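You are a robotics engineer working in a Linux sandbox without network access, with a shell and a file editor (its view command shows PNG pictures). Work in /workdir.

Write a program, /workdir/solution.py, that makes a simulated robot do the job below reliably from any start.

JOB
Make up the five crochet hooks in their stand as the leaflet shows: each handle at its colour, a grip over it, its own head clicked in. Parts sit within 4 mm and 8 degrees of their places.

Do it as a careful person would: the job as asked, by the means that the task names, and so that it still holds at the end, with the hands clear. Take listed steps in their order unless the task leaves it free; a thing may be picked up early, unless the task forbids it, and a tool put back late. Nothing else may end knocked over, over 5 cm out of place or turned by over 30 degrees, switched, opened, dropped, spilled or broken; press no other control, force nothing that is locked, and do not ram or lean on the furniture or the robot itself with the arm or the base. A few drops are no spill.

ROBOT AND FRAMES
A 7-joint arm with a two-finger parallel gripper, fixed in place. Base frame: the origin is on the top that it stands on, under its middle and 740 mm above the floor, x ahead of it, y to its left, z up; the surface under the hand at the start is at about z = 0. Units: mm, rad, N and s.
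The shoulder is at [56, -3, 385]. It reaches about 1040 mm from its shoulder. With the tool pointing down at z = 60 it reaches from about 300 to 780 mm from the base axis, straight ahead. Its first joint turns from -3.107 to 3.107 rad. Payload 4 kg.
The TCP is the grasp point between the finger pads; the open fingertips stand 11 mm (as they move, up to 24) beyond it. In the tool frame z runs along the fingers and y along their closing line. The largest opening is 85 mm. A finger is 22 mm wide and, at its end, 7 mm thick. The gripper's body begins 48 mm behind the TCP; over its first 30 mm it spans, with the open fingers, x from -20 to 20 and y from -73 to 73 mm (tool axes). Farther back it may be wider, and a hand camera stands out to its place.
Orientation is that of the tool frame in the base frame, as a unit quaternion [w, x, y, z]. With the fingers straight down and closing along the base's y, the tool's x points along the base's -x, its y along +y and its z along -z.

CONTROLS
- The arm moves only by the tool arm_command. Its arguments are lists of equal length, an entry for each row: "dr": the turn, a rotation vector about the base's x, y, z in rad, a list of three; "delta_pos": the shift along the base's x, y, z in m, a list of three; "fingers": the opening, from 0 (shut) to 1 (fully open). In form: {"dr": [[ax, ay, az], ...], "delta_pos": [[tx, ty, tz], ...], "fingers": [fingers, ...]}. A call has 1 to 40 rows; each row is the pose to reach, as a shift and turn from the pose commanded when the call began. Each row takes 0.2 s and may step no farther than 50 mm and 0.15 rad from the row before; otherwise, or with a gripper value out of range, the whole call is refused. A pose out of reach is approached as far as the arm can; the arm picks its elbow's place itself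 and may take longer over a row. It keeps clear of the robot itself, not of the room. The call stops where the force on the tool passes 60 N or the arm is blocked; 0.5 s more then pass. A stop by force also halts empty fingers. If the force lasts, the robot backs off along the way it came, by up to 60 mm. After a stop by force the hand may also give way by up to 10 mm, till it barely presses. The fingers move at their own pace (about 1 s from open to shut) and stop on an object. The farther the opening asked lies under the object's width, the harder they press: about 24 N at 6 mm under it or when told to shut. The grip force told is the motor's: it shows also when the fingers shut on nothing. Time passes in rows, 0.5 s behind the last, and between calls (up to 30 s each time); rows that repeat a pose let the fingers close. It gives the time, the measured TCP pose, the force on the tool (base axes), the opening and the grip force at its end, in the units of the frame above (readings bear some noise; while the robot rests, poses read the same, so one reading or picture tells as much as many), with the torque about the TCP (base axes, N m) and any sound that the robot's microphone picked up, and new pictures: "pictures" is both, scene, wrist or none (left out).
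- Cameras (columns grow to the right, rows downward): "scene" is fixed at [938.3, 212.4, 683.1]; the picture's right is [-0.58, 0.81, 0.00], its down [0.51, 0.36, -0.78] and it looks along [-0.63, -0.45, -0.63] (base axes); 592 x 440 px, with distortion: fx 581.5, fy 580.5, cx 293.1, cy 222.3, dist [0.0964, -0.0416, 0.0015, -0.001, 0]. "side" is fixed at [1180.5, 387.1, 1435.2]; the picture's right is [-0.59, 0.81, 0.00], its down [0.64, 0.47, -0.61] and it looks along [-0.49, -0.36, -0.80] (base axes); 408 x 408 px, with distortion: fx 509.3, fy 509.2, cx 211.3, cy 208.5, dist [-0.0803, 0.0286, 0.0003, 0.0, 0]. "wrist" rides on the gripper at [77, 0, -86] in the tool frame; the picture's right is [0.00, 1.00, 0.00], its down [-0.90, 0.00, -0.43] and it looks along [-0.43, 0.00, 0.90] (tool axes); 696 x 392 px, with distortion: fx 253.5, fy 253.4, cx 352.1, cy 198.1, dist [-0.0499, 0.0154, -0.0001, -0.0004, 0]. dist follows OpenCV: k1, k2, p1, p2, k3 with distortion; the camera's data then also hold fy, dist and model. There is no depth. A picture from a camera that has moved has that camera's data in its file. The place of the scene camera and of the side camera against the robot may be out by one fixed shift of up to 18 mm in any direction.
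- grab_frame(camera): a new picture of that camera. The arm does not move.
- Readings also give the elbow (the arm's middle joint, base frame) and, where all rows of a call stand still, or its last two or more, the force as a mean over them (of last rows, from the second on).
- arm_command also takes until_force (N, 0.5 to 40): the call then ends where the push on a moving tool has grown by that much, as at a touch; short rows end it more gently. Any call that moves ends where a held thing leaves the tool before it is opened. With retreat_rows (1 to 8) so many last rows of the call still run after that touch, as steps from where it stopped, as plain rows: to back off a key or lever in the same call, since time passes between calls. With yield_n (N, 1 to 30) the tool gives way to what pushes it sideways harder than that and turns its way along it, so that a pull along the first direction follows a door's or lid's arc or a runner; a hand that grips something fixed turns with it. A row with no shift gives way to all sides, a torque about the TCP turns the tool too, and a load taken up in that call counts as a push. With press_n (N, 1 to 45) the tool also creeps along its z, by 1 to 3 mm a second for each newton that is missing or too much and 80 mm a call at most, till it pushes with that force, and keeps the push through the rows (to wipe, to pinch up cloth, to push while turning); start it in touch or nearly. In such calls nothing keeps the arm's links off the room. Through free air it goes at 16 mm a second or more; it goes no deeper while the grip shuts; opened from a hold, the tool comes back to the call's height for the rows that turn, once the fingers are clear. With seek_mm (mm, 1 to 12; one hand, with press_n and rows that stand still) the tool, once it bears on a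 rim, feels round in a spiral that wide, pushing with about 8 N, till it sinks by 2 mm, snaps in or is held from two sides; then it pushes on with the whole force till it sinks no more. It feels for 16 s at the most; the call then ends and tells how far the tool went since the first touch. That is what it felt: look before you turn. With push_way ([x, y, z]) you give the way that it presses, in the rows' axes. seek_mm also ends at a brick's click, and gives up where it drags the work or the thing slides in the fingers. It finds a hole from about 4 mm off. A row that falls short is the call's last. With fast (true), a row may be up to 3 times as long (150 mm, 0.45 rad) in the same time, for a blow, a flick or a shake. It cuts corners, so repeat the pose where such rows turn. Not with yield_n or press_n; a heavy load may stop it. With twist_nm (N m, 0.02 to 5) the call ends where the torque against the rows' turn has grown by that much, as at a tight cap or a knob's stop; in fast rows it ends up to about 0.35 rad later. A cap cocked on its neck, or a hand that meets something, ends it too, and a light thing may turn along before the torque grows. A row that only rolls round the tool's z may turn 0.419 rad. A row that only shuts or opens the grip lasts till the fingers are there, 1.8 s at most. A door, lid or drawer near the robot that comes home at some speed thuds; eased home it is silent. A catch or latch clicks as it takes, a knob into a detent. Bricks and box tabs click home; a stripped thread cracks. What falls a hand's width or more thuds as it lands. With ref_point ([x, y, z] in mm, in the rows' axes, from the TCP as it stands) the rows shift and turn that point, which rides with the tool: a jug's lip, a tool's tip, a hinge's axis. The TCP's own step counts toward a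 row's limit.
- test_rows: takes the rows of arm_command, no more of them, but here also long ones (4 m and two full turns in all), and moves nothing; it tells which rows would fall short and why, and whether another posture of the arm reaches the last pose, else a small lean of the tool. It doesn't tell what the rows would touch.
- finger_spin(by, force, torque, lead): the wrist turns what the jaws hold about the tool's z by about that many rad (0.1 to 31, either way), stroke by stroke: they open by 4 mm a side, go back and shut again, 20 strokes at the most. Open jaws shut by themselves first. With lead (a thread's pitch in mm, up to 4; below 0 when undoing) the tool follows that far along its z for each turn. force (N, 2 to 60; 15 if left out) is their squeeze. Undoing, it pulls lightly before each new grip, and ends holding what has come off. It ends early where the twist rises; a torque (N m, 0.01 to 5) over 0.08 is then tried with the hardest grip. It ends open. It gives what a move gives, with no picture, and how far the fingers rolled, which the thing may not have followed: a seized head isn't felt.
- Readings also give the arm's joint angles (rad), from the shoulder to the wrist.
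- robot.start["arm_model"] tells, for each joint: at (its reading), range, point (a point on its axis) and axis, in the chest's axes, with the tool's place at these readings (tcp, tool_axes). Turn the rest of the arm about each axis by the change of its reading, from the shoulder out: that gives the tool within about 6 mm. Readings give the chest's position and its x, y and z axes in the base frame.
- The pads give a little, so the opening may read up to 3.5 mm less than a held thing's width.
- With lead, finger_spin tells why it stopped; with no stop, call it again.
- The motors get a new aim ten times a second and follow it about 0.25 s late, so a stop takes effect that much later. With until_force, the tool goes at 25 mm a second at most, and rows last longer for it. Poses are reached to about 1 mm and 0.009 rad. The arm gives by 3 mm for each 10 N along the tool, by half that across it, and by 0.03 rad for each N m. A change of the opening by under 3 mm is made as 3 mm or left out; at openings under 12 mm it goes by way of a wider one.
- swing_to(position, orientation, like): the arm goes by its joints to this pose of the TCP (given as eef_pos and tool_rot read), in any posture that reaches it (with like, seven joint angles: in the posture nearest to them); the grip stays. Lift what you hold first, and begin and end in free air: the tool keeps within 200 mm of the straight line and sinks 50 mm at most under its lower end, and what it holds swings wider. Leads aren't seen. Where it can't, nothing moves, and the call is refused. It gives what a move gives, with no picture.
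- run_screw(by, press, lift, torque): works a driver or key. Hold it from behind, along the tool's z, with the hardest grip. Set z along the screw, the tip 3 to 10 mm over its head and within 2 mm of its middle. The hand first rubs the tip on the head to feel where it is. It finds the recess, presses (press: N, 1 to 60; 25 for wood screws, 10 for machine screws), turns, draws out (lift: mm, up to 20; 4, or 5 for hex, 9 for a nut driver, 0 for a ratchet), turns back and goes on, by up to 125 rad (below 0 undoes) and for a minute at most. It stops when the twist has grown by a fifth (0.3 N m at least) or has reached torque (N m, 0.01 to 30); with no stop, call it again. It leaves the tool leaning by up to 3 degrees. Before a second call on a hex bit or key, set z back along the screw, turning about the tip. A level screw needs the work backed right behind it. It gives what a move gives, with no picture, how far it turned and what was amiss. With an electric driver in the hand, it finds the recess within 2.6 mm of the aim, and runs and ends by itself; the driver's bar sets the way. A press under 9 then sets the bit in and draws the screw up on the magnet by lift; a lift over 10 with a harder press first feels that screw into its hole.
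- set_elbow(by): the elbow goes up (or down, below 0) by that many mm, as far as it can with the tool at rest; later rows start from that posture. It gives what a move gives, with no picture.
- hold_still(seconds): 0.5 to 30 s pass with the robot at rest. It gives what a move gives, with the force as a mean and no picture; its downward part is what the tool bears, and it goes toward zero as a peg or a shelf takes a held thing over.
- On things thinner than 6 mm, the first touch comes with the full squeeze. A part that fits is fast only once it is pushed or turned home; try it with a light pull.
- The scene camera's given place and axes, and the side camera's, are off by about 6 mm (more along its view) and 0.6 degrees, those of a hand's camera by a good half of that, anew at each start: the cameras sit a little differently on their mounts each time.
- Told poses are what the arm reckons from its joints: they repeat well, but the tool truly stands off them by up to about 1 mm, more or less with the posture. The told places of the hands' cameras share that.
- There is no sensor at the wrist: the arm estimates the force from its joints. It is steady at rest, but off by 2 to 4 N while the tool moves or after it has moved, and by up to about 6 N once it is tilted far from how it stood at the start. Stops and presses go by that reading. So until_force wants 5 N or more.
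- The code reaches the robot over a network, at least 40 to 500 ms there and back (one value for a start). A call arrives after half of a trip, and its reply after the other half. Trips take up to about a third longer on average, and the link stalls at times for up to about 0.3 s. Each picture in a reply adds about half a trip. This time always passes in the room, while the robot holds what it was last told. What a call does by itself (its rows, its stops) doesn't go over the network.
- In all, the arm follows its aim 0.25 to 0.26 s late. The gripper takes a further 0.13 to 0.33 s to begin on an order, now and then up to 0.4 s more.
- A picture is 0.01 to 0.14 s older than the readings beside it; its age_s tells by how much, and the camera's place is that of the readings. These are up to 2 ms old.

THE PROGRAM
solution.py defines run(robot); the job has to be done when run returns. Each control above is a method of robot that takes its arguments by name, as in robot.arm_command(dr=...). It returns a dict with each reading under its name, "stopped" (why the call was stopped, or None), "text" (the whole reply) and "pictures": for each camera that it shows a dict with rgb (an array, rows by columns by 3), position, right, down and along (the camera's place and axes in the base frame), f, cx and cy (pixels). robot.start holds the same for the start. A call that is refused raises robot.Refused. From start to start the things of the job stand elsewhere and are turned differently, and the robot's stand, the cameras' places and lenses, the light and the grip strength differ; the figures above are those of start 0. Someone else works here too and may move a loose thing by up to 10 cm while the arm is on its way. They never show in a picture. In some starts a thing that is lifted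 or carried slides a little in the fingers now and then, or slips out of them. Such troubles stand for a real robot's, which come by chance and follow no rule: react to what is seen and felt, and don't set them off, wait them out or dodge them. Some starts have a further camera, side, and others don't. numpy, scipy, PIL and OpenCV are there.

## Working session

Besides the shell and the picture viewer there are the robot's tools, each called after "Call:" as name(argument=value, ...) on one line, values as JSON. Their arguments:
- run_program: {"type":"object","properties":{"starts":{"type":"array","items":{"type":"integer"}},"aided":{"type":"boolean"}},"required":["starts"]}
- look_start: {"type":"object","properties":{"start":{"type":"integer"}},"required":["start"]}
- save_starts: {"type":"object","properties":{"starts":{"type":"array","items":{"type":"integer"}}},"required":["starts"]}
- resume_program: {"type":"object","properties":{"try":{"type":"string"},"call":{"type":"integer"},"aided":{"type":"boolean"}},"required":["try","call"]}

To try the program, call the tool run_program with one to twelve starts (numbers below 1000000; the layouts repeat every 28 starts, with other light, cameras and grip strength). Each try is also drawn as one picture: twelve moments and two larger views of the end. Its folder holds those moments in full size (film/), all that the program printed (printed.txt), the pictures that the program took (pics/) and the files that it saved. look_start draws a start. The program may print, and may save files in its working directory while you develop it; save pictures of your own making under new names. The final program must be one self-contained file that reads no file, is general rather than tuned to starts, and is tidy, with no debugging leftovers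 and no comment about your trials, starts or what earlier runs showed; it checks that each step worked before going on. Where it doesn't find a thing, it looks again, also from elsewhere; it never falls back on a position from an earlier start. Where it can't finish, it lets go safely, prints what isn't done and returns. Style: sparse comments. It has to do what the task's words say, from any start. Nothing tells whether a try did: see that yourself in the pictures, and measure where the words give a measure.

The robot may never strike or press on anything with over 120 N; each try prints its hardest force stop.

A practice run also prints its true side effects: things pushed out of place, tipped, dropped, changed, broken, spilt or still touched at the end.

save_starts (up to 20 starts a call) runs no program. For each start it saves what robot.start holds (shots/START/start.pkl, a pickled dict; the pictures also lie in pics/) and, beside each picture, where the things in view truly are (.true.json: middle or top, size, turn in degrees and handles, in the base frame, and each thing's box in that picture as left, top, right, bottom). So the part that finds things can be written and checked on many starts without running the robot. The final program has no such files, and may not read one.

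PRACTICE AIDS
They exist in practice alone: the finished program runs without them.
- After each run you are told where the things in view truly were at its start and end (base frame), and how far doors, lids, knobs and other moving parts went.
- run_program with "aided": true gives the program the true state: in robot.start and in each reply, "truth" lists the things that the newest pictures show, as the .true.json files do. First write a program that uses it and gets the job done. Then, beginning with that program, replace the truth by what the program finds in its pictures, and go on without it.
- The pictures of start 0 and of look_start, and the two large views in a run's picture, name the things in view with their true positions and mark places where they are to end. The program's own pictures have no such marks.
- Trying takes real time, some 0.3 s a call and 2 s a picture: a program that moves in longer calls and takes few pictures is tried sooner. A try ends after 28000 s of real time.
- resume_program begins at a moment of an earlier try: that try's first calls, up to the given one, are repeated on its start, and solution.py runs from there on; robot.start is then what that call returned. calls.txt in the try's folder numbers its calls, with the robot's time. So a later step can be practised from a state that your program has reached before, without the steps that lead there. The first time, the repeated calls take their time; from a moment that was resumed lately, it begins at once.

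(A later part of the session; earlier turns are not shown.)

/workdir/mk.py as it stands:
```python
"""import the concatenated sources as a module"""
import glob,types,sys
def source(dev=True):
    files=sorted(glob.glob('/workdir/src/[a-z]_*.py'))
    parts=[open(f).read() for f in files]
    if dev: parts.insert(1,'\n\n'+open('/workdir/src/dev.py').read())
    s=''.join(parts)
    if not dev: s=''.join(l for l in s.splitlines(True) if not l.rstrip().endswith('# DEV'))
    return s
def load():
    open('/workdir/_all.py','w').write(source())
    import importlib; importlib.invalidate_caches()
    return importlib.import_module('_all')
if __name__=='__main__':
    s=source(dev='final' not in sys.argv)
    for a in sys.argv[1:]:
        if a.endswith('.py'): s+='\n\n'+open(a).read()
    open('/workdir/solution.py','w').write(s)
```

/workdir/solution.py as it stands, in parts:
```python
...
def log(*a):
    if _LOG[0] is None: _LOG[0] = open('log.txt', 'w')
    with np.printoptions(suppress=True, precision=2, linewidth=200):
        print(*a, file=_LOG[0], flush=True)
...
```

```bash
cd /workdir && python3 mk.py final && grep -c "DEV\|log(\|pickle\|open(" solution.py; python3 -c "import ast;ast.parse(open('solution.py').read())"; wc -l solution.py; cp solution.py sol_046.py; rm -rf src_bak_046; cp -r src src_bak_046; sed -n 1,60p solution.py
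```

```text
2
1715 solution.py
"""Makes up five crochet hooks in their stand: handles, then grips, then heads."""
import contextlib
import copy
import itertools

import cv2
import numpy as np
from scipy.ndimage import maximum_filter1d, uniform_filter1d
from scipy.optimize import least_squares
from scipy.spatial import ConvexHull
from scipy.spatial.transform import Rotation

# Lengths are in mm and angles in rad. Colours are in the order of the stand's labels.
COLOURS = ("green", "red", "blue", "purple", "yellow")
UP = np.array([0.0, 0.0, 1.0])


def turn(vector):
    return Rotation.from_rotvec(vector).as_matrix()


def about(axis, angle):
    """Rotation matrices about x, y or z (0, 1, 2) for an array of angles."""
    return turn(np.asarray(angle, float).reshape(-1, 1) * np.eye(3)[axis]).reshape(np.shape(angle) + (3, 3))


def tool_frame(heading, tilt):
    """The camera looks toward heading; a positive tilt lowers the camera's side."""
    return about(2, heading) @ about(1, np.pi - np.asarray(tilt))


def wrap(angle):
    return (angle + np.pi) % (2 * np.pi) - np.pi


def at(xy, z):
    return np.array([xy[0], xy[1], z], float)


def level_distance(a, b):
    return np.hypot(a[0] - b[0], a[1] - b[1])


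def unit(v):
    return v / np.maximum(np.linalg.norm(v, axis=-1, keepdims=True), 1e-9)


def ramp(value, low, high):
    return np.clip((value - low) / (high - low), 0, 1)


def grid(*axes):
    return np.stack(np.meshgrid(*axes, indexing="ij"), -1).reshape(-1, len(axes))


def span(half, step):
    return np.arange(-round(half / step), round(half / step) + 1) * float(step)


def carry(pose, points):
```

Call:
run_program(starts=[121,122,123,124,125,126,127,128,129,130,131,132])

```text
start 121: the program ran to its end; ended at 794 s after 371 calls; force stops 0; side effects: none; picture: runs/046_start121/film.png
truly, at the start (base frame, mm): hook stand middle [443.0, -374.0, 17.0], turned -175.0 degrees; green hook handle middle [547.0, -122.0, 49.0], turned -177.0 degrees; rubber grip middle [788.0, -243.0, 20.0], turned -91.0 degrees; red hook handle middle [447.0, -128.0, 49.0], turned -177.0 degrees; rubber grip middle [665.0, -272.0, 20.0], turned 72.0 degrees; blue hook handle middle [647.0, -117.0, 49.0], turned -177.0 degrees; rubber grip middle [244.0, -398.0, 20.0], turned 72.0 degrees; purple hook handle middle [497.0, -125.0, 49.0], turned -177.0 degrees; rubber grip middle [272.0, -310.0, 20.0], turned 136.0 degrees; yellow hook handle middle [597.0, -120.0, 49.0], turned -177.0 degrees; rubber grip middle [161.0, -423.0, 20.0], turned -151.0 degrees; green hook head middle [205.0, -236.0, 44.0], turned 179.0 degrees; red hook head middle [355.0, -238.0, 44.0], turned 179.0 degrees; blue hook head middle [155.0, -236.0, 44.0], turned 179.0 degrees; purple hook head middle [305.0, -237.0, 44.0], turned 179.0 degrees; yellow hook head middle [255.0, -237.0, 44.0], turned 179.0 degrees
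truly, at the end (base frame, mm): hook stand middle [443.0, -374.0, 17.0], turned -175.0 degrees; green hook handle middle [547.0, -365.0, 55.0], turned -176.0 degrees; rubber grip middle [495.0, -369.0, 78.0], turned -35.0 degrees; red hook handle middle [495.0, -369.0, 55.0], turned -177.0 degrees; rubber grip middle [548.0, -364.0, 78.0], turned 71.0 degrees; blue hook handle middle [444.0, -374.0, 55.0], turned -177.0 degrees; rubber grip middle [340.0, -383.0, 78.0], turned 96.0 degrees; purple hook handle middle [392.0, -378.0, 55.0], turned -177.0 degrees; rubber grip middle [443.0, -374.0, 78.0], turned -177.0 degrees; yellow hook handle middle [340.0, -383.0, 55.0], turned -176.0 degrees; rubber grip middle [392.0, -378.0, 78.0], turned -105.0 degrees; green hook head middle [547.0, -365.0, 120.0], turned -128.0 degrees; red hook head middle [495.0, -369.0, 120.0], turned 180.0 degrees; blue hook head middle [443.0, -374.0, 120.0], turned -106.0 degrees; purple hook head middle [392.0, -378.0, 120.0], turned -173.0 degrees; yellow hook head middle [340.0, -383.0, 120.0], turned -128.0 degrees
Looking round again: a grip is not in the hand.

start 122: the program ran to its end; ended at 794 s after 380 calls; force stops 0; side effects: none; picture: runs/046_start122/film.png
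truly, at the start (base frame, mm): hook stand middle [277.0, 441.0, 17.0], turned 82.0 degrees; green hook handle middle [124.0, 594.0, 49.0], turned -93.0 degrees; rubber grip middle [149.0, 779.0, 20.0], turned 179.0 degrees; red hook handle middle [119.0, 494.0, 49.0], turned -93.0 degrees; rubber grip middle [270.0, 614.0, 20.0], turned -9.0 degrees; blue hook handle middle [129.0, 694.0, 49.0], turned -93.0 degrees; rubber grip middle [283.0, 232.0, 20.0], turned -49.0 degrees; purple hook handle middle [122.0, 544.0, 49.0], turned -93.0 degrees; rubber grip middle [369.0, 191.0, 20.0], turned -25.0 degrees; yellow hook handle middle [126.0, 644.0, 49.0], turned -93.0 degrees; rubber grip middle [233.0, 244.0, 20.0], turned -59.0 degrees; green hook head middle [136.0, 200.0, 44.0], turned -85.0 degrees; red hook head middle [123.0, 350.0, 44.0], turned -85.0 degrees; blue hook head middle [140.0, 151.0, 44.0], turned -85.0 degrees; purple hook head middle [127.0, 300.0, 44.0], turned -85.0 degrees; yellow hook head middle [131.0, 250.0, 44.0], turned -85.0 degrees
truly, at the end (base frame, mm): hook stand middle [277.0, 441.0, 17.0], turned 82.0 degrees; green hook handle middle [264.0, 338.0, 55.0], turned -108.0 degrees; rubber grip middle [283.0, 492.0, 78.0], turned 142.0 degrees; red hook handle middle [270.0, 389.0, 55.0], turned -93.0 degrees; rubber grip middle [290.0, 544.0, 78.0], turned -9.0 degrees; blue hook handle middle [277.0, 441.0, 55.0], turned -92.0 degrees; rubber grip middle [278.0, 441.0, 78.0], turned -68.0 degrees; purple hook handle middle [284.0, 492.0, 55.0], turned -92.0 degrees; rubber grip middle [263.0, 338.0, 78.0], turned 42.0 degrees; yellow hook handle middle [291.0, 543.0, 55.0], turned -93.0 degrees; rubber grip middle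 [270.0, 389.0, 78.0], turned -22.0 degrees; green hook head middle [264.0, 338.0, 120.0], turned -107.0 degrees; red hook head middle [270.0, 389.0, 120.0], turned -93.0 degrees; blue hook head middle [277.0, 441.0, 120.0], turned -107.0 degrees; purple hook head middle [284.0, 492.0, 120.0], turned -92.0 degrees; yellow hook head middle [291.0, 543.0, 120.0], turned -77.0 degrees
Looking round again: a grip is no longer where it was.

start 123: the program ran to its end; ended at 771 s after 344 calls; force stops 0; side effects: none; picture: runs/046_start123/film.png
truly, at the start (base frame, mm): hook stand middle [174.0, -568.0, 17.0], turned 120.0 degrees; green hook handle middle [388.0, -583.0, 49.0], turned 137.0 degrees; rubber grip middle [377.0, -691.0, 20.0], turned 179.0 degrees; red hook handle middle [315.0, -514.0, 49.0], turned 137.0 degrees; rubber grip middle [272.0, -710.0, 20.0], turned -74.0 degrees; blue hook handle middle [461.0, -651.0, 49.0], turned 137.0 degrees; rubber grip middle [23.0, -399.0, 20.0], turned 102.0 degrees; purple hook handle middle [352.0, -548.0, 49.0], turned 137.0 degrees; rubber grip middle [-1.0, -474.0, 20.0], turned 53.0 degrees; yellow hook handle middle [425.0, -617.0, 49.0], turned 137.0 degrees; rubber grip middle [7.0, -326.0, 20.0], turned 125.0 degrees; green hook head middle [179.0, -257.0, 44.0], turned 104.0 degrees; red hook head middle [216.0, -402.0, 44.0], turned 104.0 degrees; blue hook head middle [167.0, -208.0, 44.0], turned 104.0 degrees; purple hook head middle [204.0, -354.0, 44.0], turned 104.0 degrees; yellow hook head middle [191.0, -305.0, 44.0], turned 104.0 degrees
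truly, at the end (base frame, mm): hook stand middle [174.0, -568.0, 17.0], turned 120.0 degrees; green hook handle middle [226.0, -657.0, 55.0], turned 137.0 degrees; rubber grip middle [200.0, -612.0, 78.0], turned 173.0 degrees; red hook handle middle [200.0, -612.0, 55.0], turned 137.0 degrees; rubber grip middle [226.0, -657.0, 78.0], turned -81.0 degrees; blue hook handle middle [173.0, -567.0, 55.0], turned 137.0 degrees; rubber grip middle [148.0, -522.0, 78.0], turned 116.0 degrees; purple hook handle middle [147.0, -523.0, 55.0], turned 136.0 degrees; rubber grip middle [121.0, -478.0, 78.0], turned 53.0 degrees; yellow hook handle middle [121.0, -478.0, 55.0], turned 152.0 degrees; rubber grip middle [173.0, -568.0, 78.0], turned 155.0 degrees; green hook head middle [226.0, -657.0, 120.0], turned 179.0 degrees; red hook head middle [200.0, -612.0, 120.0], turned 104.0 degrees; blue hook head middle [173.0, -568.0, 120.0], turned 104.0 degrees; purple hook head middle [147.0, -523.0, 120.0], turned 96.0 degrees; yellow hook head middle [121.0, -478.0, 120.0], turned 111.0 degrees

start 124: the program ran to its end; ended at 659 s after 340 calls; force stops 0; side effects: none; picture: runs/046_start124/film.png
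truly, at the start (base frame, mm): hook stand middle [432.0, -281.0, 17.0], turned 179.0 degrees; green hook handle middle [597.0, -173.0, 49.0], turned -176.0 degrees; rubber grip middle [634.0, -255.0, 20.0], turned 80.0 degrees; red hook handle middle [497.0, -180.0, 49.0], turned -176.0 degrees; rubber grip middle [628.0, -326.0, 20.0], turned -164.0 degrees; blue hook handle middle [697.0, -166.0, 49.0], turned -176.0 degrees; rubber grip middle [255.0, -274.0, 20.0], turned -136.0 degrees; purple hook handle middle [547.0, -177.0, 49.0], turned -176.0 degrees; rubber grip middle [313.0, -172.0, 20.0], turned 163.0 degrees; yellow hook handle middle [647.0, -170.0, 49.0], turned -176.0 degrees; rubber grip middle [196.0, -193.0, 20.0], turned 164.0 degrees; green hook head middle [313.0, -62.0, 44.0], turned 175.0 degrees; red hook head middle [462.0, -74.0, 44.0], turned 175.0 degrees; blue hook head middle [263.0, -58.0, 44.0], turned 175.0 degrees; purple hook head middle [413.0, -70.0, 44.0], turned 175.0 degrees; yellow hook head middle [363.0, -66.0, 44.0], turned 175.0 degrees
truly, at the end (base frame, mm): hook stand middle [432.0, -281.0, 17.0], turned 179.0 degrees; green hook handle middle [536.0, -282.0, 55.0], turned -176.0 degrees; rubber grip middle [536.0, -281.0, 78.0], turned 83.0 degrees; red hook handle middle [484.0, -281.0, 55.0], turned -176.0 degrees; rubber grip middle [484.0, -281.0, 78.0], turned -166.0 degrees; blue hook handle middle [432.0, -281.0, 55.0], turned -176.0 degrees; rubber grip middle [328.0, -279.0, 78.0], turned -122.0 degrees; purple hook handle middle [380.0, -280.0, 55.0], turned 177.0 degrees; rubber grip middle [380.0, -279.0, 78.0], turned 175.0 degrees; yellow hook handle middle [328.0, -279.0, 55.0], turned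 -178.0 degrees; rubber grip middle [433.0, -281.0, 78.0], turned -145.0 degrees; green hook head middle [536.0, -282.0, 120.0], turned 168.0 degrees; red hook head middle [484.0, -281.0, 120.0], turned 168.0 degrees; blue hook head middle [432.0, -281.0, 120.0], turned -169.0 degrees; purple hook head middle [380.0, -279.0, 120.0], turned 168.0 degrees; yellow hook head middle [328.0, -279.0, 120.0], turned -170.0 degrees

start 125: the program ran to its end; ended at 800 s after 349 calls; force stops 0; side effects: none; picture: runs/046_start125/film.png
truly, at the start (base frame, mm): hook stand middle [232.0, -473.0, 17.0], turned 138.0 degrees; green hook handle middle [444.0, -489.0, 49.0], turned 121.0 degrees; rubber grip middle [328.0, -742.0, 20.0], turned -90.0 degrees; red hook handle middle [391.0, -403.0, 49.0], turned 121.0 degrees; rubber grip middle [407.0, -610.0, 20.0], turned 69.0 degrees; blue hook handle middle [496.0, -574.0, 49.0], turned 121.0 degrees; rubber grip middle [98.0, -339.0, 20.0], turned -173.0 degrees; purple hook handle middle [417.0, -446.0, 49.0], turned 121.0 degrees; rubber grip middle [-23.0, -403.0, 20.0], turned -44.0 degrees; yellow hook handle middle [470.0, -531.0, 49.0], turned 121.0 degrees; rubber grip middle [-86.0, -442.0, 20.0], turned -79.0 degrees; green hook head middle [202.0, -238.0, 44.0], turned 142.0 degrees; red hook head middle [321.0, -330.0, 44.0], turned 142.0 degrees; blue hook head middle [162.0, -208.0, 44.0], turned 142.0 degrees; purple hook head middle [281.0, -299.0, 44.0], turned 142.0 degrees; yellow hook head middle [242.0, -269.0, 44.0], turned 142.0 degrees
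truly, at the end (base frame, mm): hook stand middle [232.0, -473.0, 17.0], turned 138.0 degrees; green hook handle middle [309.0, -543.0, 55.0], turned 122.0 degrees; rubber grip middle [270.0, -509.0, 78.0], turned 149.0 degrees; red hook handle middle [270.0, -509.0, 55.0], turned 122.0 degrees; rubber grip middle [308.0, -543.0, 78.0], turned 69.0 degrees; blue hook handle middle [232.0, -473.0, 55.0], turned 136.0 degrees; rubber grip middle [231.0, -473.0, 78.0], turned -151.0 degrees; purple hook handle middle [194.0, -438.0, 55.0], turned 122.0 degrees; rubber grip middle [193.0, -438.0, 78.0], turned -22.0 degrees; yellow hook handle middle [155.0, -403.0, 55.0], turned 121.0 degrees; rubber grip middle [155.0, -403.0, 78.0], turned -79.0 degrees; green hook head middle [308.0, -543.0, 120.0], turned 158.0 degrees; red hook head middle [271.0, -508.0, 120.0], turned 135.0 degrees; blue hook head middle [232.0, -473.0, 120.0], turned 164.0 degrees; purple hook head middle [194.0, -438.0, 120.0], turned 135.0 degrees; yellow hook head middle [155.0, -403.0, 120.0], turned 150.0 degrees

start 126: the program ran to its end; ended at 701 s after 340 calls; force stops 0; side effects: none; picture: runs/046_start126/film.png
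truly, at the start (base frame, mm): hook stand middle [375.0, -360.0, 17.0], turned -170.0 degrees; green hook handle middle [430.0, -125.0, 49.0], turned -171.0 degrees; rubber grip middle [620.0, -254.0, 20.0], turned 102.0 degrees; red hook handle middle [331.0, -140.0, 49.0], turned -171.0 degrees; rubber grip middle [496.0, -464.0, 20.0], turned -106.0 degrees; blue hook handle middle [529.0, -110.0, 49.0], turned -171.0 degrees; rubber grip middle [237.0, -468.0, 20.0], turned -143.0 degrees; purple hook handle middle [380.0, -132.0, 49.0], turned -171.0 degrees; rubber grip middle [116.0, -446.0, 20.0], turned 163.0 degrees; yellow hook handle middle [479.0, -118.0, 49.0], turned -171.0 degrees; rubber grip middle [13.0, -337.0, 20.0], turned -177.0 degrees; green hook head middle [185.0, -239.0, 44.0], turned -174.0 degrees; red hook head middle [334.0, -223.0, 44.0], turned -174.0 degrees; blue hook head middle [135.0, -244.0, 44.0], turned -174.0 degrees; purple hook head middle [285.0, -228.0, 44.0], turned -174.0 degrees; yellow hook head middle [235.0, -234.0, 44.0], turned -174.0 degrees
truly, at the end (base frame, mm): hook stand middle [375.0, -360.0, 17.0], turned -170.0 degrees; green hook handle middle [477.0, -342.0, 55.0], turned -179.0 degrees; rubber grip middle [477.0, -341.0, 78.0], turned 104.0 degrees; red hook handle middle [426.0, -351.0, 55.0], turned -142.0 degrees; rubber grip middle [426.0, -351.0, 78.0], turned -128.0 degrees; blue hook handle middle [375.0, -360.0, 55.0], turned -171.0 degrees; rubber grip middle [273.0, -377.0, 78.0], turned -149.0 degrees; purple hook handle middle [324.0, -369.0, 55.0], turned -163.0 degrees; rubber grip middle [324.0, -368.0, 78.0], turned 164.0 degrees; yellow hook handle middle [273.0, -378.0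, 55.0], turned 179.0 degrees; rubber grip middle [375.0, -359.0, 78.0], turned 133.0 degrees; green hook head middle [477.0, -342.0, 120.0], turned -160.0 degrees; red hook head middle [426.0, -351.0, 120.0], turned -174.0 degrees; blue hook head middle [375.0, -360.0, 120.0], turned -92.0 degrees; purple hook head middle [324.0, -369.0, 120.0], turned -174.0 degrees; yellow hook head middle [273.0, -378.0, 120.0], turned 134.0 degrees

start 127: the program ran to its end; ended at 674 s after 339 calls; force stops 0; side effects: none; picture: runs/046_start127/film.png
truly, at the start (base frame, mm): hook stand middle [172.0, -457.0, 17.0], turned -30.0 degrees; green hook handle middle [374.0, -444.0, 49.0], turned 129.0 degrees; rubber grip middle [304.0, -653.0, 20.0], turned -60.0 degrees; red hook handle middle [310.0, -367.0, 49.0], turned 129.0 degrees; rubber grip middle [348.0, -601.0, 20.0], turned 29.0 degrees; blue hook handle middle [437.0, -521.0, 49.0], turned 129.0 degrees; rubber grip middle [99.0, -267.0, 20.0], turned -135.0 degrees; purple hook handle middle [342.0, -405.0, 49.0], turned 129.0 degrees; yellow hook handle middle [406.0, -483.0, 49.0], turned 129.0 degrees; rubber grip middle [53.0, -248.0, 20.0], turned 116.0 degrees; green hook head middle [139.0, -202.0, 44.0], turned 147.0 degrees; red hook head middle [265.0, -284.0, 44.0], turned 147.0 degrees; blue hook head middle [97.0, -175.0, 44.0], turned 147.0 degrees; purple hook head middle [223.0, -257.0, 44.0], turned 147.0 degrees; yellow hook head middle [181.0, -230.0, 44.0], turned 147.0 degrees; handle strip middle [374.0, -444.0, 11.0], turned 129.0 degrees
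truly, at the end (base frame, mm): hook stand middle [172.0, -457.0, 17.0], turned -30.0 degrees; green hook handle middle [82.0, -405.0, 55.0], turned 129.0 degrees; rubber grip middle [217.0, -484.0, 78.0], turned -60.0 degrees; red hook handle middle [126.0, -431.0, 55.0], turned 129.0 degrees; rubber grip middle [262.0, -508.0, 78.0], turned 28.0 degrees; blue hook handle middle [172.0, -457.0, 55.0], turned 128.0 degrees; rubber grip middle [127.0, -432.0, 78.0], turned -106.0 degrees; purple hook handle middle [217.0, -483.0, 55.0], turned 130.0 degrees; rubber grip middle [82.0, -405.0, 78.0], turned 140.0 degrees; yellow hook handle middle [262.0, -508.0, 55.0], turned 130.0 degrees; rubber grip middle [172.0, -457.0, 78.0], turned -175.0 degrees; green hook head middle [82.0, -405.0, 120.0], turned 79.0 degrees; red hook head middle [127.0, -431.0, 120.0], turned 140.0 degrees; blue hook head middle [172.0, -457.0, 120.0], turned 102.0 degrees; purple hook head middle [217.0, -483.0, 120.0], turned 140.0 degrees; yellow hook head middle [262.0, -508.0, 120.0], turned 140.0 degrees

start 128: the program ran to its end; ended at 696 s after 348 calls; force stops 0; side effects: none; picture: runs/046_start128/film.png
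truly, at the start (base frame, mm): hook stand middle [465.0, -291.0, 17.0], turned 173.0 degrees; green hook handle middle [547.0, -97.0, 49.0], turned 178.0 degrees; rubber grip middle [726.0, -314.0, 20.0], turned -174.0 degrees; red hook handle middle [447.0, -93.0, 49.0], turned 178.0 degrees; rubber grip middle [688.0, -217.0, 20.0], turned 171.0 degrees; blue hook handle middle [647.0, -102.0, 49.0], turned 178.0 degrees; rubber grip middle [248.0, -280.0, 20.0], turned 176.0 degrees; purple hook handle middle [497.0, -95.0, 49.0], turned 178.0 degrees; rubber grip middle [161.0, -383.0, 20.0], turned -103.0 degrees; yellow hook handle middle [597.0, -100.0, 49.0], turned 178.0 degrees; rubber grip middle [137.0, -260.0, 20.0], turned -170.0 degrees; green hook head middle [197.0, -180.0, 44.0], turned 174.0 degrees; red hook head middle [346.0, -195.0, 44.0], turned 174.0 degrees; blue hook head middle [147.0, -175.0, 44.0], turned 174.0 degrees; purple hook head middle [297.0, -190.0, 44.0], turned 174.0 degrees; yellow hook head middle [247.0, -185.0, 44.0], turned 174.0 degrees
truly, at the end (base frame, mm): hook stand middle [465.0, -291.0, 17.0], turned 173.0 degrees; green hook handle middle [568.0, -303.0, 55.0], turned 178.0 degrees; rubber grip middle [516.0, -296.0, 78.0], turned 171.0 degrees; red hook handle middle [516.0, -297.0, 55.0], turned 171.0 degrees; rubber grip middle [568.0, -303.0, 78.0], turned 170.0 degrees; blue hook handle middle [465.0, -291.0, 55.0], turned 180.0 degrees; rubber grip middle [413.0, -284.0, 78.0], turned -155.0 degrees; purple hook handle middle [413.0, -285.0, 55.0], turned 179.0 degrees; rubber grip middle [361.0, -278.0, 78.0], turned -96.0 degrees; yellow hook handle middle [361.0, -279.0, 55.0], turned 162.0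 degrees; rubber grip middle [464.0, -291.0, 78.0], turned -101.0 degrees; green hook head middle [568.0, -303.0, 120.0], turned 152.0 degrees; red hook head middle [516.0, -297.0, 120.0], turned 174.0 degrees; blue hook head middle [464.0, -291.0, 120.0], turned -133.0 degrees; purple hook head middle [413.0, -285.0, 120.0], turned 174.0 degrees; yellow hook head middle [361.0, -279.0, 120.0], turned -141.0 degrees

start 129: the program ran to its end; ended at 827 s after 395 calls; force stops 0; side effects: none; picture: runs/046_start129/film.png
truly, at the start (base frame, mm): hook stand middle [92.0, -533.0, 17.0], turned 117.0 degrees; green hook handle middle [306.0, -492.0, 49.0], turned 123.0 degrees; rubber grip middle [375.0, -741.0, 20.0], turned 103.0 degrees; red hook handle middle [252.0, -407.0, 49.0], turned 123.0 degrees; rubber grip middle [187.0, -695.0, 20.0], turned 145.0 degrees; blue hook handle middle [360.0, -576.0, 49.0], turned 123.0 degrees; rubber grip middle [-1.0, -295.0, 20.0], turned 0.0 degrees; purple hook handle middle [279.0, -449.0, 49.0], turned 123.0 degrees; rubber grip middle [19.0, -358.0, 20.0], turned 42.0 degrees; yellow hook handle middle [333.0, -534.0, 49.0], turned 123.0 degrees; rubber grip middle [-79.0, -227.0, 20.0], turned 118.0 degrees; green hook head middle [65.0, -243.0, 44.0], turned 127.0 degrees; red hook head middle [154.0, -364.0, 44.0], turned 127.0 degrees; blue hook head middle [35.0, -203.0, 44.0], turned 127.0 degrees; purple hook head middle [124.0, -323.0, 44.0], turned 127.0 degrees; yellow hook head middle [94.0, -283.0, 44.0], turned 127.0 degrees
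truly, at the end (base frame, mm): hook stand middle [92.0, -533.0, 17.0], turned 117.0 degrees; green hook handle middle [139.0, -626.0, 55.0], turned 123.0 degrees; rubber grip middle [114.0, -580.0, 78.0], turned 126.0 degrees; red hook handle middle [115.0, -580.0, 55.0], turned 108.0 degrees; rubber grip middle [139.0, -626.0, 78.0], turned 150.0 degrees; blue hook handle middle [92.0, -533.0, 55.0], turned 125.0 degrees; rubber grip middle [68.0, -486.0, 78.0], turned 23.0 degrees; purple hook handle middle [69.0, -486.0, 55.0], turned 123.0 degrees; rubber grip middle [45.0, -440.0, 78.0], turned 60.0 degrees; yellow hook handle middle [45.0, -440.0, 55.0], turned 115.0 degrees; rubber grip middle [92.0, -532.0, 78.0], turned 168.0 degrees; green hook head middle [139.0, -626.0, 120.0], turned -174.0 degrees; red hook head middle [115.0, -580.0, 120.0], turned 119.0 degrees; blue hook head middle [92.0, -533.0, 120.0], turned 157.0 degrees; purple hook head middle [69.0, -486.0, 120.0], turned 119.0 degrees; yellow hook head middle [45.0, -440.0, 120.0], turned 142.0 degrees

start 130: the program ran to its end; ended at 727 s after 342 calls; force stops 0; side effects: none; picture: runs/046_start130/film.png
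truly, at the start (base frame, mm): hook stand middle [540.0, 125.0, 17.0], turned 180.0 degrees; green hook handle middle [697.0, 213.0, 49.0], turned 180.0 degrees; rubber grip middle [820.0, 43.0, 20.0], turned -109.0 degrees; red hook handle middle [597.0, 214.0, 49.0], turned 180.0 degrees; rubber grip middle [719.0, 90.0, 20.0], turned -92.0 degrees; blue hook handle middle [797.0, 213.0, 49.0], turned 180.0 degrees; rubber grip middle [472.0, 210.0, 20.0], turned -100.0 degrees; purple hook handle middle [647.0, 214.0, 49.0], turned 180.0 degrees; rubber grip middle [348.0, 77.0, 20.0], turned 136.0 degrees; yellow hook handle middle [747.0, 213.0, 49.0], turned 180.0 degrees; rubber grip middle [306.0, 82.0, 20.0], turned -166.0 degrees; green hook head middle [350.0, 268.0, 44.0], turned -180.0 degrees; red hook head middle [500.0, 269.0, 44.0], turned -180.0 degrees; blue hook head middle [300.0, 268.0, 44.0], turned -180.0 degrees; purple hook head middle [450.0, 269.0, 44.0], turned -180.0 degrees; yellow hook head middle [400.0, 268.0, 44.0], turned -180.0 degrees
truly, at the end (base frame, mm): hook stand middle [540.0, 125.0, 17.0], turned -180.0 degrees; green hook handle middle [644.0, 125.0, 55.0], turned 180.0 degrees; rubber grip middle [592.0, 125.0, 78.0], turned -109.0 degrees; red hook handle middle [591.0, 125.0, 55.0], turned 180.0 degrees; rubber grip middle [644.0, 124.0, 78.0], turned -92.0 degrees; blue hook handle middle [540.0, 124.0, 55.0], turned -104.0 degrees; rubber grip middle [488.0, 124.0, 78.0], turned -137.0 degrees; purple hook handle middle [488.0, 125.0, 55.0], turned 179.0 degrees; rubber grip middle [436.0, 124.0, 78.0], turned 144.0 degrees; yellow hook handle middle [436.0, 125.0, 55.0], turned 112.0 degrees; rubber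 grip middle [540.0, 124.0, 78.0], turned -158.0 degrees; green hook head middle [644.0, 125.0, 120.0], turned 173.0 degrees; red hook head middle [591.0, 125.0, 120.0], turned -180.0 degrees; blue hook head middle [540.0, 125.0, 120.0], turned 135.0 degrees; purple hook head middle [488.0, 125.0, 120.0], turned -180.0 degrees; yellow hook head middle [435.0, 125.0, 120.0], turned 157.0 degrees

start 131: the program ran to its end; ended at 692 s after 339 calls; force stops 0; side effects: none; picture: runs/046_start131/film.png
truly, at the start (base frame, mm): hook stand middle [176.0, -477.0, 17.0], turned 156.0 degrees; green hook handle middle [381.0, -490.0, 49.0], turned 135.0 degrees; rubber grip middle [327.0, -685.0, 20.0], turned 5.0 degrees; red hook handle middle [311.0, -419.0, 49.0], turned 135.0 degrees; rubber grip middle [330.0, -584.0, 20.0], turned -148.0 degrees; blue hook handle middle [452.0, -562.0, 49.0], turned 135.0 degrees; rubber grip middle [2.0, -359.0, 20.0], turned -130.0 degrees; purple hook handle middle [346.0, -455.0, 49.0], turned 135.0 degrees; rubber grip middle [25.0, -316.0, 20.0], turned -75.0 degrees; yellow hook handle middle [416.0, -526.0, 49.0], turned 135.0 degrees; rubber grip middle [-69.0, -352.0, 20.0], turned 101.0 degrees; green hook head middle [191.0, -216.0, 44.0], turned 122.0 degrees; red hook head middle [270.0, -343.0, 44.0], turned 122.0 degrees; blue hook head middle [164.0, -174.0, 44.0], turned 122.0 degrees; purple hook head middle [244.0, -301.0, 44.0], turned 122.0 degrees; yellow hook head middle [217.0, -259.0, 44.0], turned 122.0 degrees
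truly, at the end (base frame, mm): hook stand middle [176.0, -477.0, 17.0], turned 156.0 degrees; green hook handle middle [271.0, -519.0, 55.0], turned 135.0 degrees; rubber grip middle [224.0, -497.0, 78.0], turned 19.0 degrees; red hook handle middle [223.0, -497.0, 55.0], turned 135.0 degrees; rubber grip middle [271.0, -518.0, 78.0], turned -148.0 degrees; blue hook handle middle [176.0, -476.0, 55.0], turned 142.0 degrees; rubber grip middle [81.0, -434.0, 78.0], turned -116.0 degrees; purple hook handle middle [129.0, -455.0, 55.0], turned 136.0 degrees; rubber grip middle [176.0, -477.0, 78.0], turned -14.0 degrees; yellow hook handle middle [81.0, -434.0, 55.0], turned 142.0 degrees; rubber grip middle [129.0, -455.0, 78.0], turned 123.0 degrees; green hook head middle [271.0, -519.0, 120.0], turned 115.0 degrees; red hook head middle [223.0, -497.0, 120.0], turned 122.0 degrees; blue hook head middle [176.0, -476.0, 120.0], turned 159.0 degrees; purple hook head middle [129.0, -455.0, 120.0], turned 115.0 degrees; yellow hook head middle [81.0, -434.0, 120.0], turned 152.0 degrees

start 132: the program ran to its end; ended at 810 s after 378 calls; force stops 0; side effects: none; picture: runs/046_start132/film.png
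truly, at the start (base frame, mm): hook stand middle [192.0, -485.0, 17.0], turned 157.0 degrees; green hook handle middle [386.0, -485.0, 49.0], turned 137.0 degrees; rubber grip middle [423.0, -663.0, 20.0], turned 27.0 degrees; red hook handle middle [313.0, -416.0, 49.0], turned 137.0 degrees; rubber grip middle [362.0, -583.0, 20.0], turned -135.0 degrees; blue hook handle middle [459.0, -553.0, 49.0], turned 137.0 degrees; rubber grip middle [66.0, -308.0, 20.0], turned 81.0 degrees; purple hook handle middle [349.0, -451.0, 49.0], turned 137.0 degrees; rubber grip middle [15.0, -288.0, 20.0], turned 114.0 degrees; yellow hook handle middle [422.0, -519.0, 49.0], turned 137.0 degrees; rubber grip middle [-22.0, -361.0, 20.0], turned 96.0 degrees; green hook head middle [167.0, -229.0, 44.0], turned 131.0 degrees; red hook head middle [265.0, -343.0, 44.0], turned 131.0 degrees; blue hook head middle [135.0, -191.0, 44.0], turned 131.0 degrees; purple hook head middle [232.0, -305.0, 44.0], turned 131.0 degrees; yellow hook head middle [200.0, -267.0, 44.0], turned 131.0 degrees
truly, at the end (base frame, mm): hook stand middle [192.0, -485.0, 17.0], turned 157.0 degrees; green hook handle middle [287.0, -525.0, 55.0], turned 137.0 degrees; rubber grip middle [240.0, -505.0, 78.0], turned -71.0 degrees; red hook handle middle [240.0, -504.0, 55.0], turned 137.0 degrees; rubber grip middle [287.0, -525.0, 78.0], turned -136.0 degrees; blue hook handle middle [192.0, -484.0, 55.0], turned 114.0 degrees; rubber grip middle [144.0, -464.0, 78.0], turned 104.0 degrees; purple hook handle middle [144.0, -464.0, 55.0], turned 137.0 degrees; rubber grip middle [193.0, -484.0, 78.0], turned 71.0 degrees; yellow hook handle middle [96.0, -443.0, 55.0], turned 137.0 degrees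; rubber grip middle [96.0, -444.0, 78.0], turned 58.0 degrees; green hook head middle [287.0, -525.0, 120.0], turned 131.0 degrees; red hook head middle [240.0, -504.0, 120.0], turned 130.0 degrees; blue hook head middle [192.0, -484.0, 120.0], turned 175.0 degrees; purple hook head middle [144.0, -464.0, 120.0], turned 131.0 degrees; yellow hook head middle [96.0, -443.0, 120.0], turned 160.0 degrees
Looking round again: a grip is no longer where it was.
```

```bash
cd /workdir && grep -n "DEV\|log(\|pickle\|open(" solution.py; grep -n "#" solution.py | cut -c1-170; ls runs/046_start121; cat runs/046_start1*/printed.txt | head
```

```text
282:                fit = np.maximum(ramp(np.log(brightness), np.log(0.52), np.log(0.24)), self.sunlit_black())
285:                fit = ramp(np.log(brightness), np.log(0.6), np.log(0.06))
13:# Lengths are in mm and angles in rad. Colours are in the order of the stand's labels.
70:# ---------------------------------------------------------------- the hand
114:        links[0] = (np.subtract(links[0][0], (0, 6)),) + links[0][1:]  # the grasp itself keeps the very tips clear
126:# ---------------------------------------------------------------- the arm
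167:# ---------------------------------------------------------------- pictures
301:# ---------------------------------------------------------------- fitting outlines to edges
302:# An outline is an array of marks. Each mark is a point, a point a hair farther along, and one a hair outside.
370:# ---------------------------------------------------------------- the stand
476:# ---------------------------------------------------------------- the parts
477:# A profile lists (height over the foot, radius) for the length that has the part's own colour. bore is the radius
478:# of the opening in the top, and seams are the heights of other edges that run round the part. grasps are the heights
479:# at which it can be taken; only the first leaves it ready to be fitted.
487:# Each part as plain cylinders (from, to, radius), with the head's pin and wire.
734:# ---------------------------------------------------------------- the leaflet
737:# The drawn stands of its six panels: (across, up the sheet) of the left and the right end.
783:# ---------------------------------------------------------------- moving
963:# ---------------------------------------------------------------- the job
966:# Per kind: the foot's height in its rack, in the finished hook and when only dropped into it, how deep it goes in,
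967:# the opening that holds it, and the likeness that needs no nearer look.
968:# A grip that is squeezed flat won't go over a handle.
972:# Ways to come at a part: the fingers' skew to a lying part, their play round it, and what that costs.
973:# A part that is taken askew may sit crooked in the fingers, so it is only set aside.
975:# The levels at which a fallen part may rest, and whether it stands there.
977:# Where to try next after a miss, from the measured place: ahead of the hand and to its side.
994:    # ---- what is where
1034:    # ---- looking round
1257:    # ---- taking a part
1393:    # ---- fitting a part
1399:        # A head that is taken to hang lower than it does would not be felt to miss its hole.
1491:        # A grip that has missed is pushed up through the light hold without much force.
1512:        # A head whose pin is in already would pull the whole hook out if it were lifted.
1542:            # A head that sinks much deeper at one place has met the hole there, and hangs lower than it looks.
1575:    # ---- freeing a part that can't be taken as it lies
1667:    # ---- all of it
calls.txt
film
film.png
pics
printed.txt
solution.py
Looking round again: a grip is not in the hand.
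Looking round again: a grip is no longer where it was.
Looking round again: a grip is no longer where it was.
```

View /workdir/runs/046_start121/film.png

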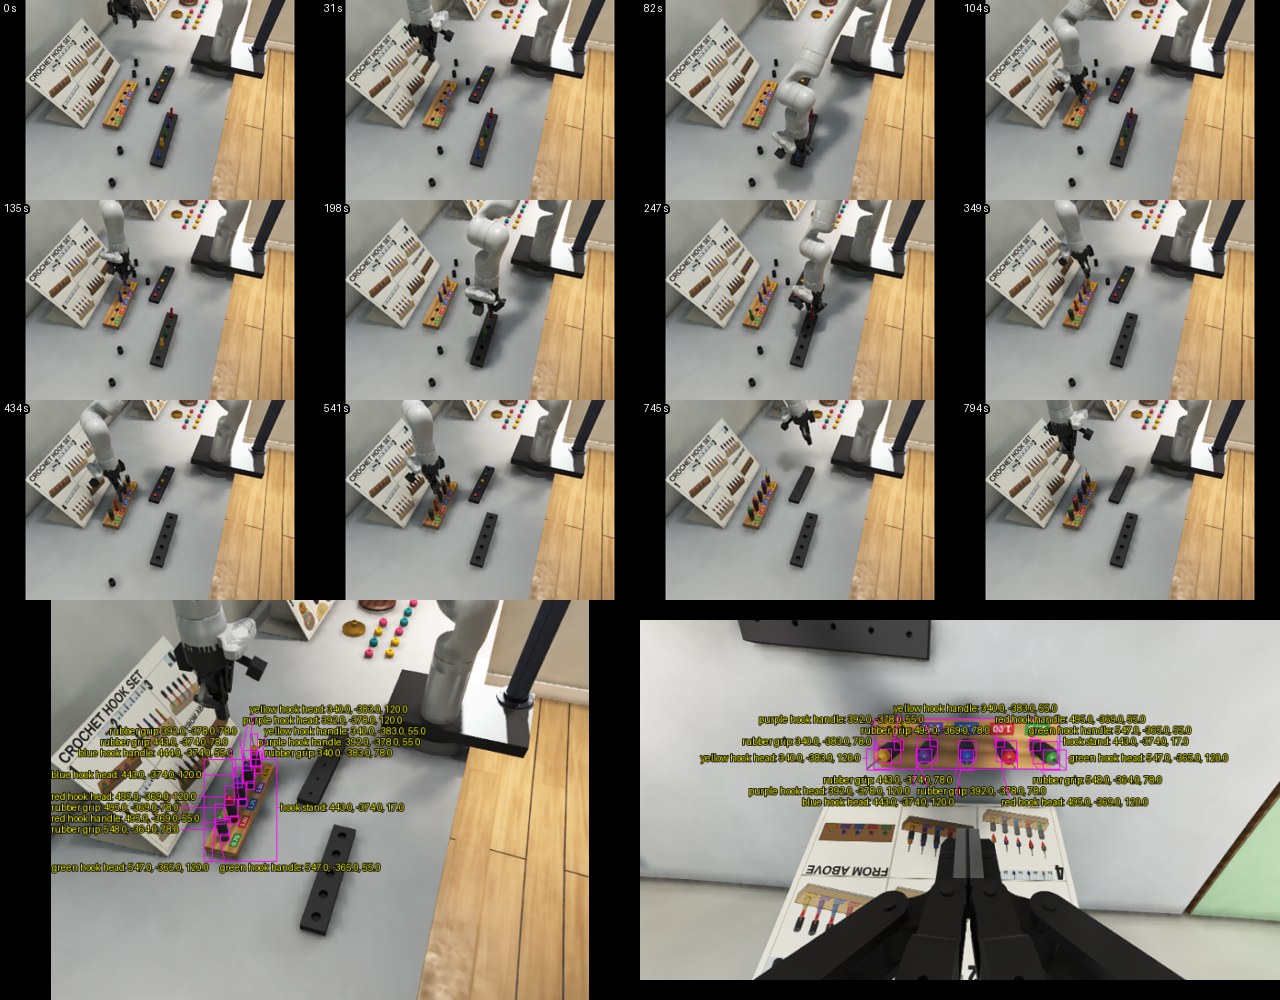

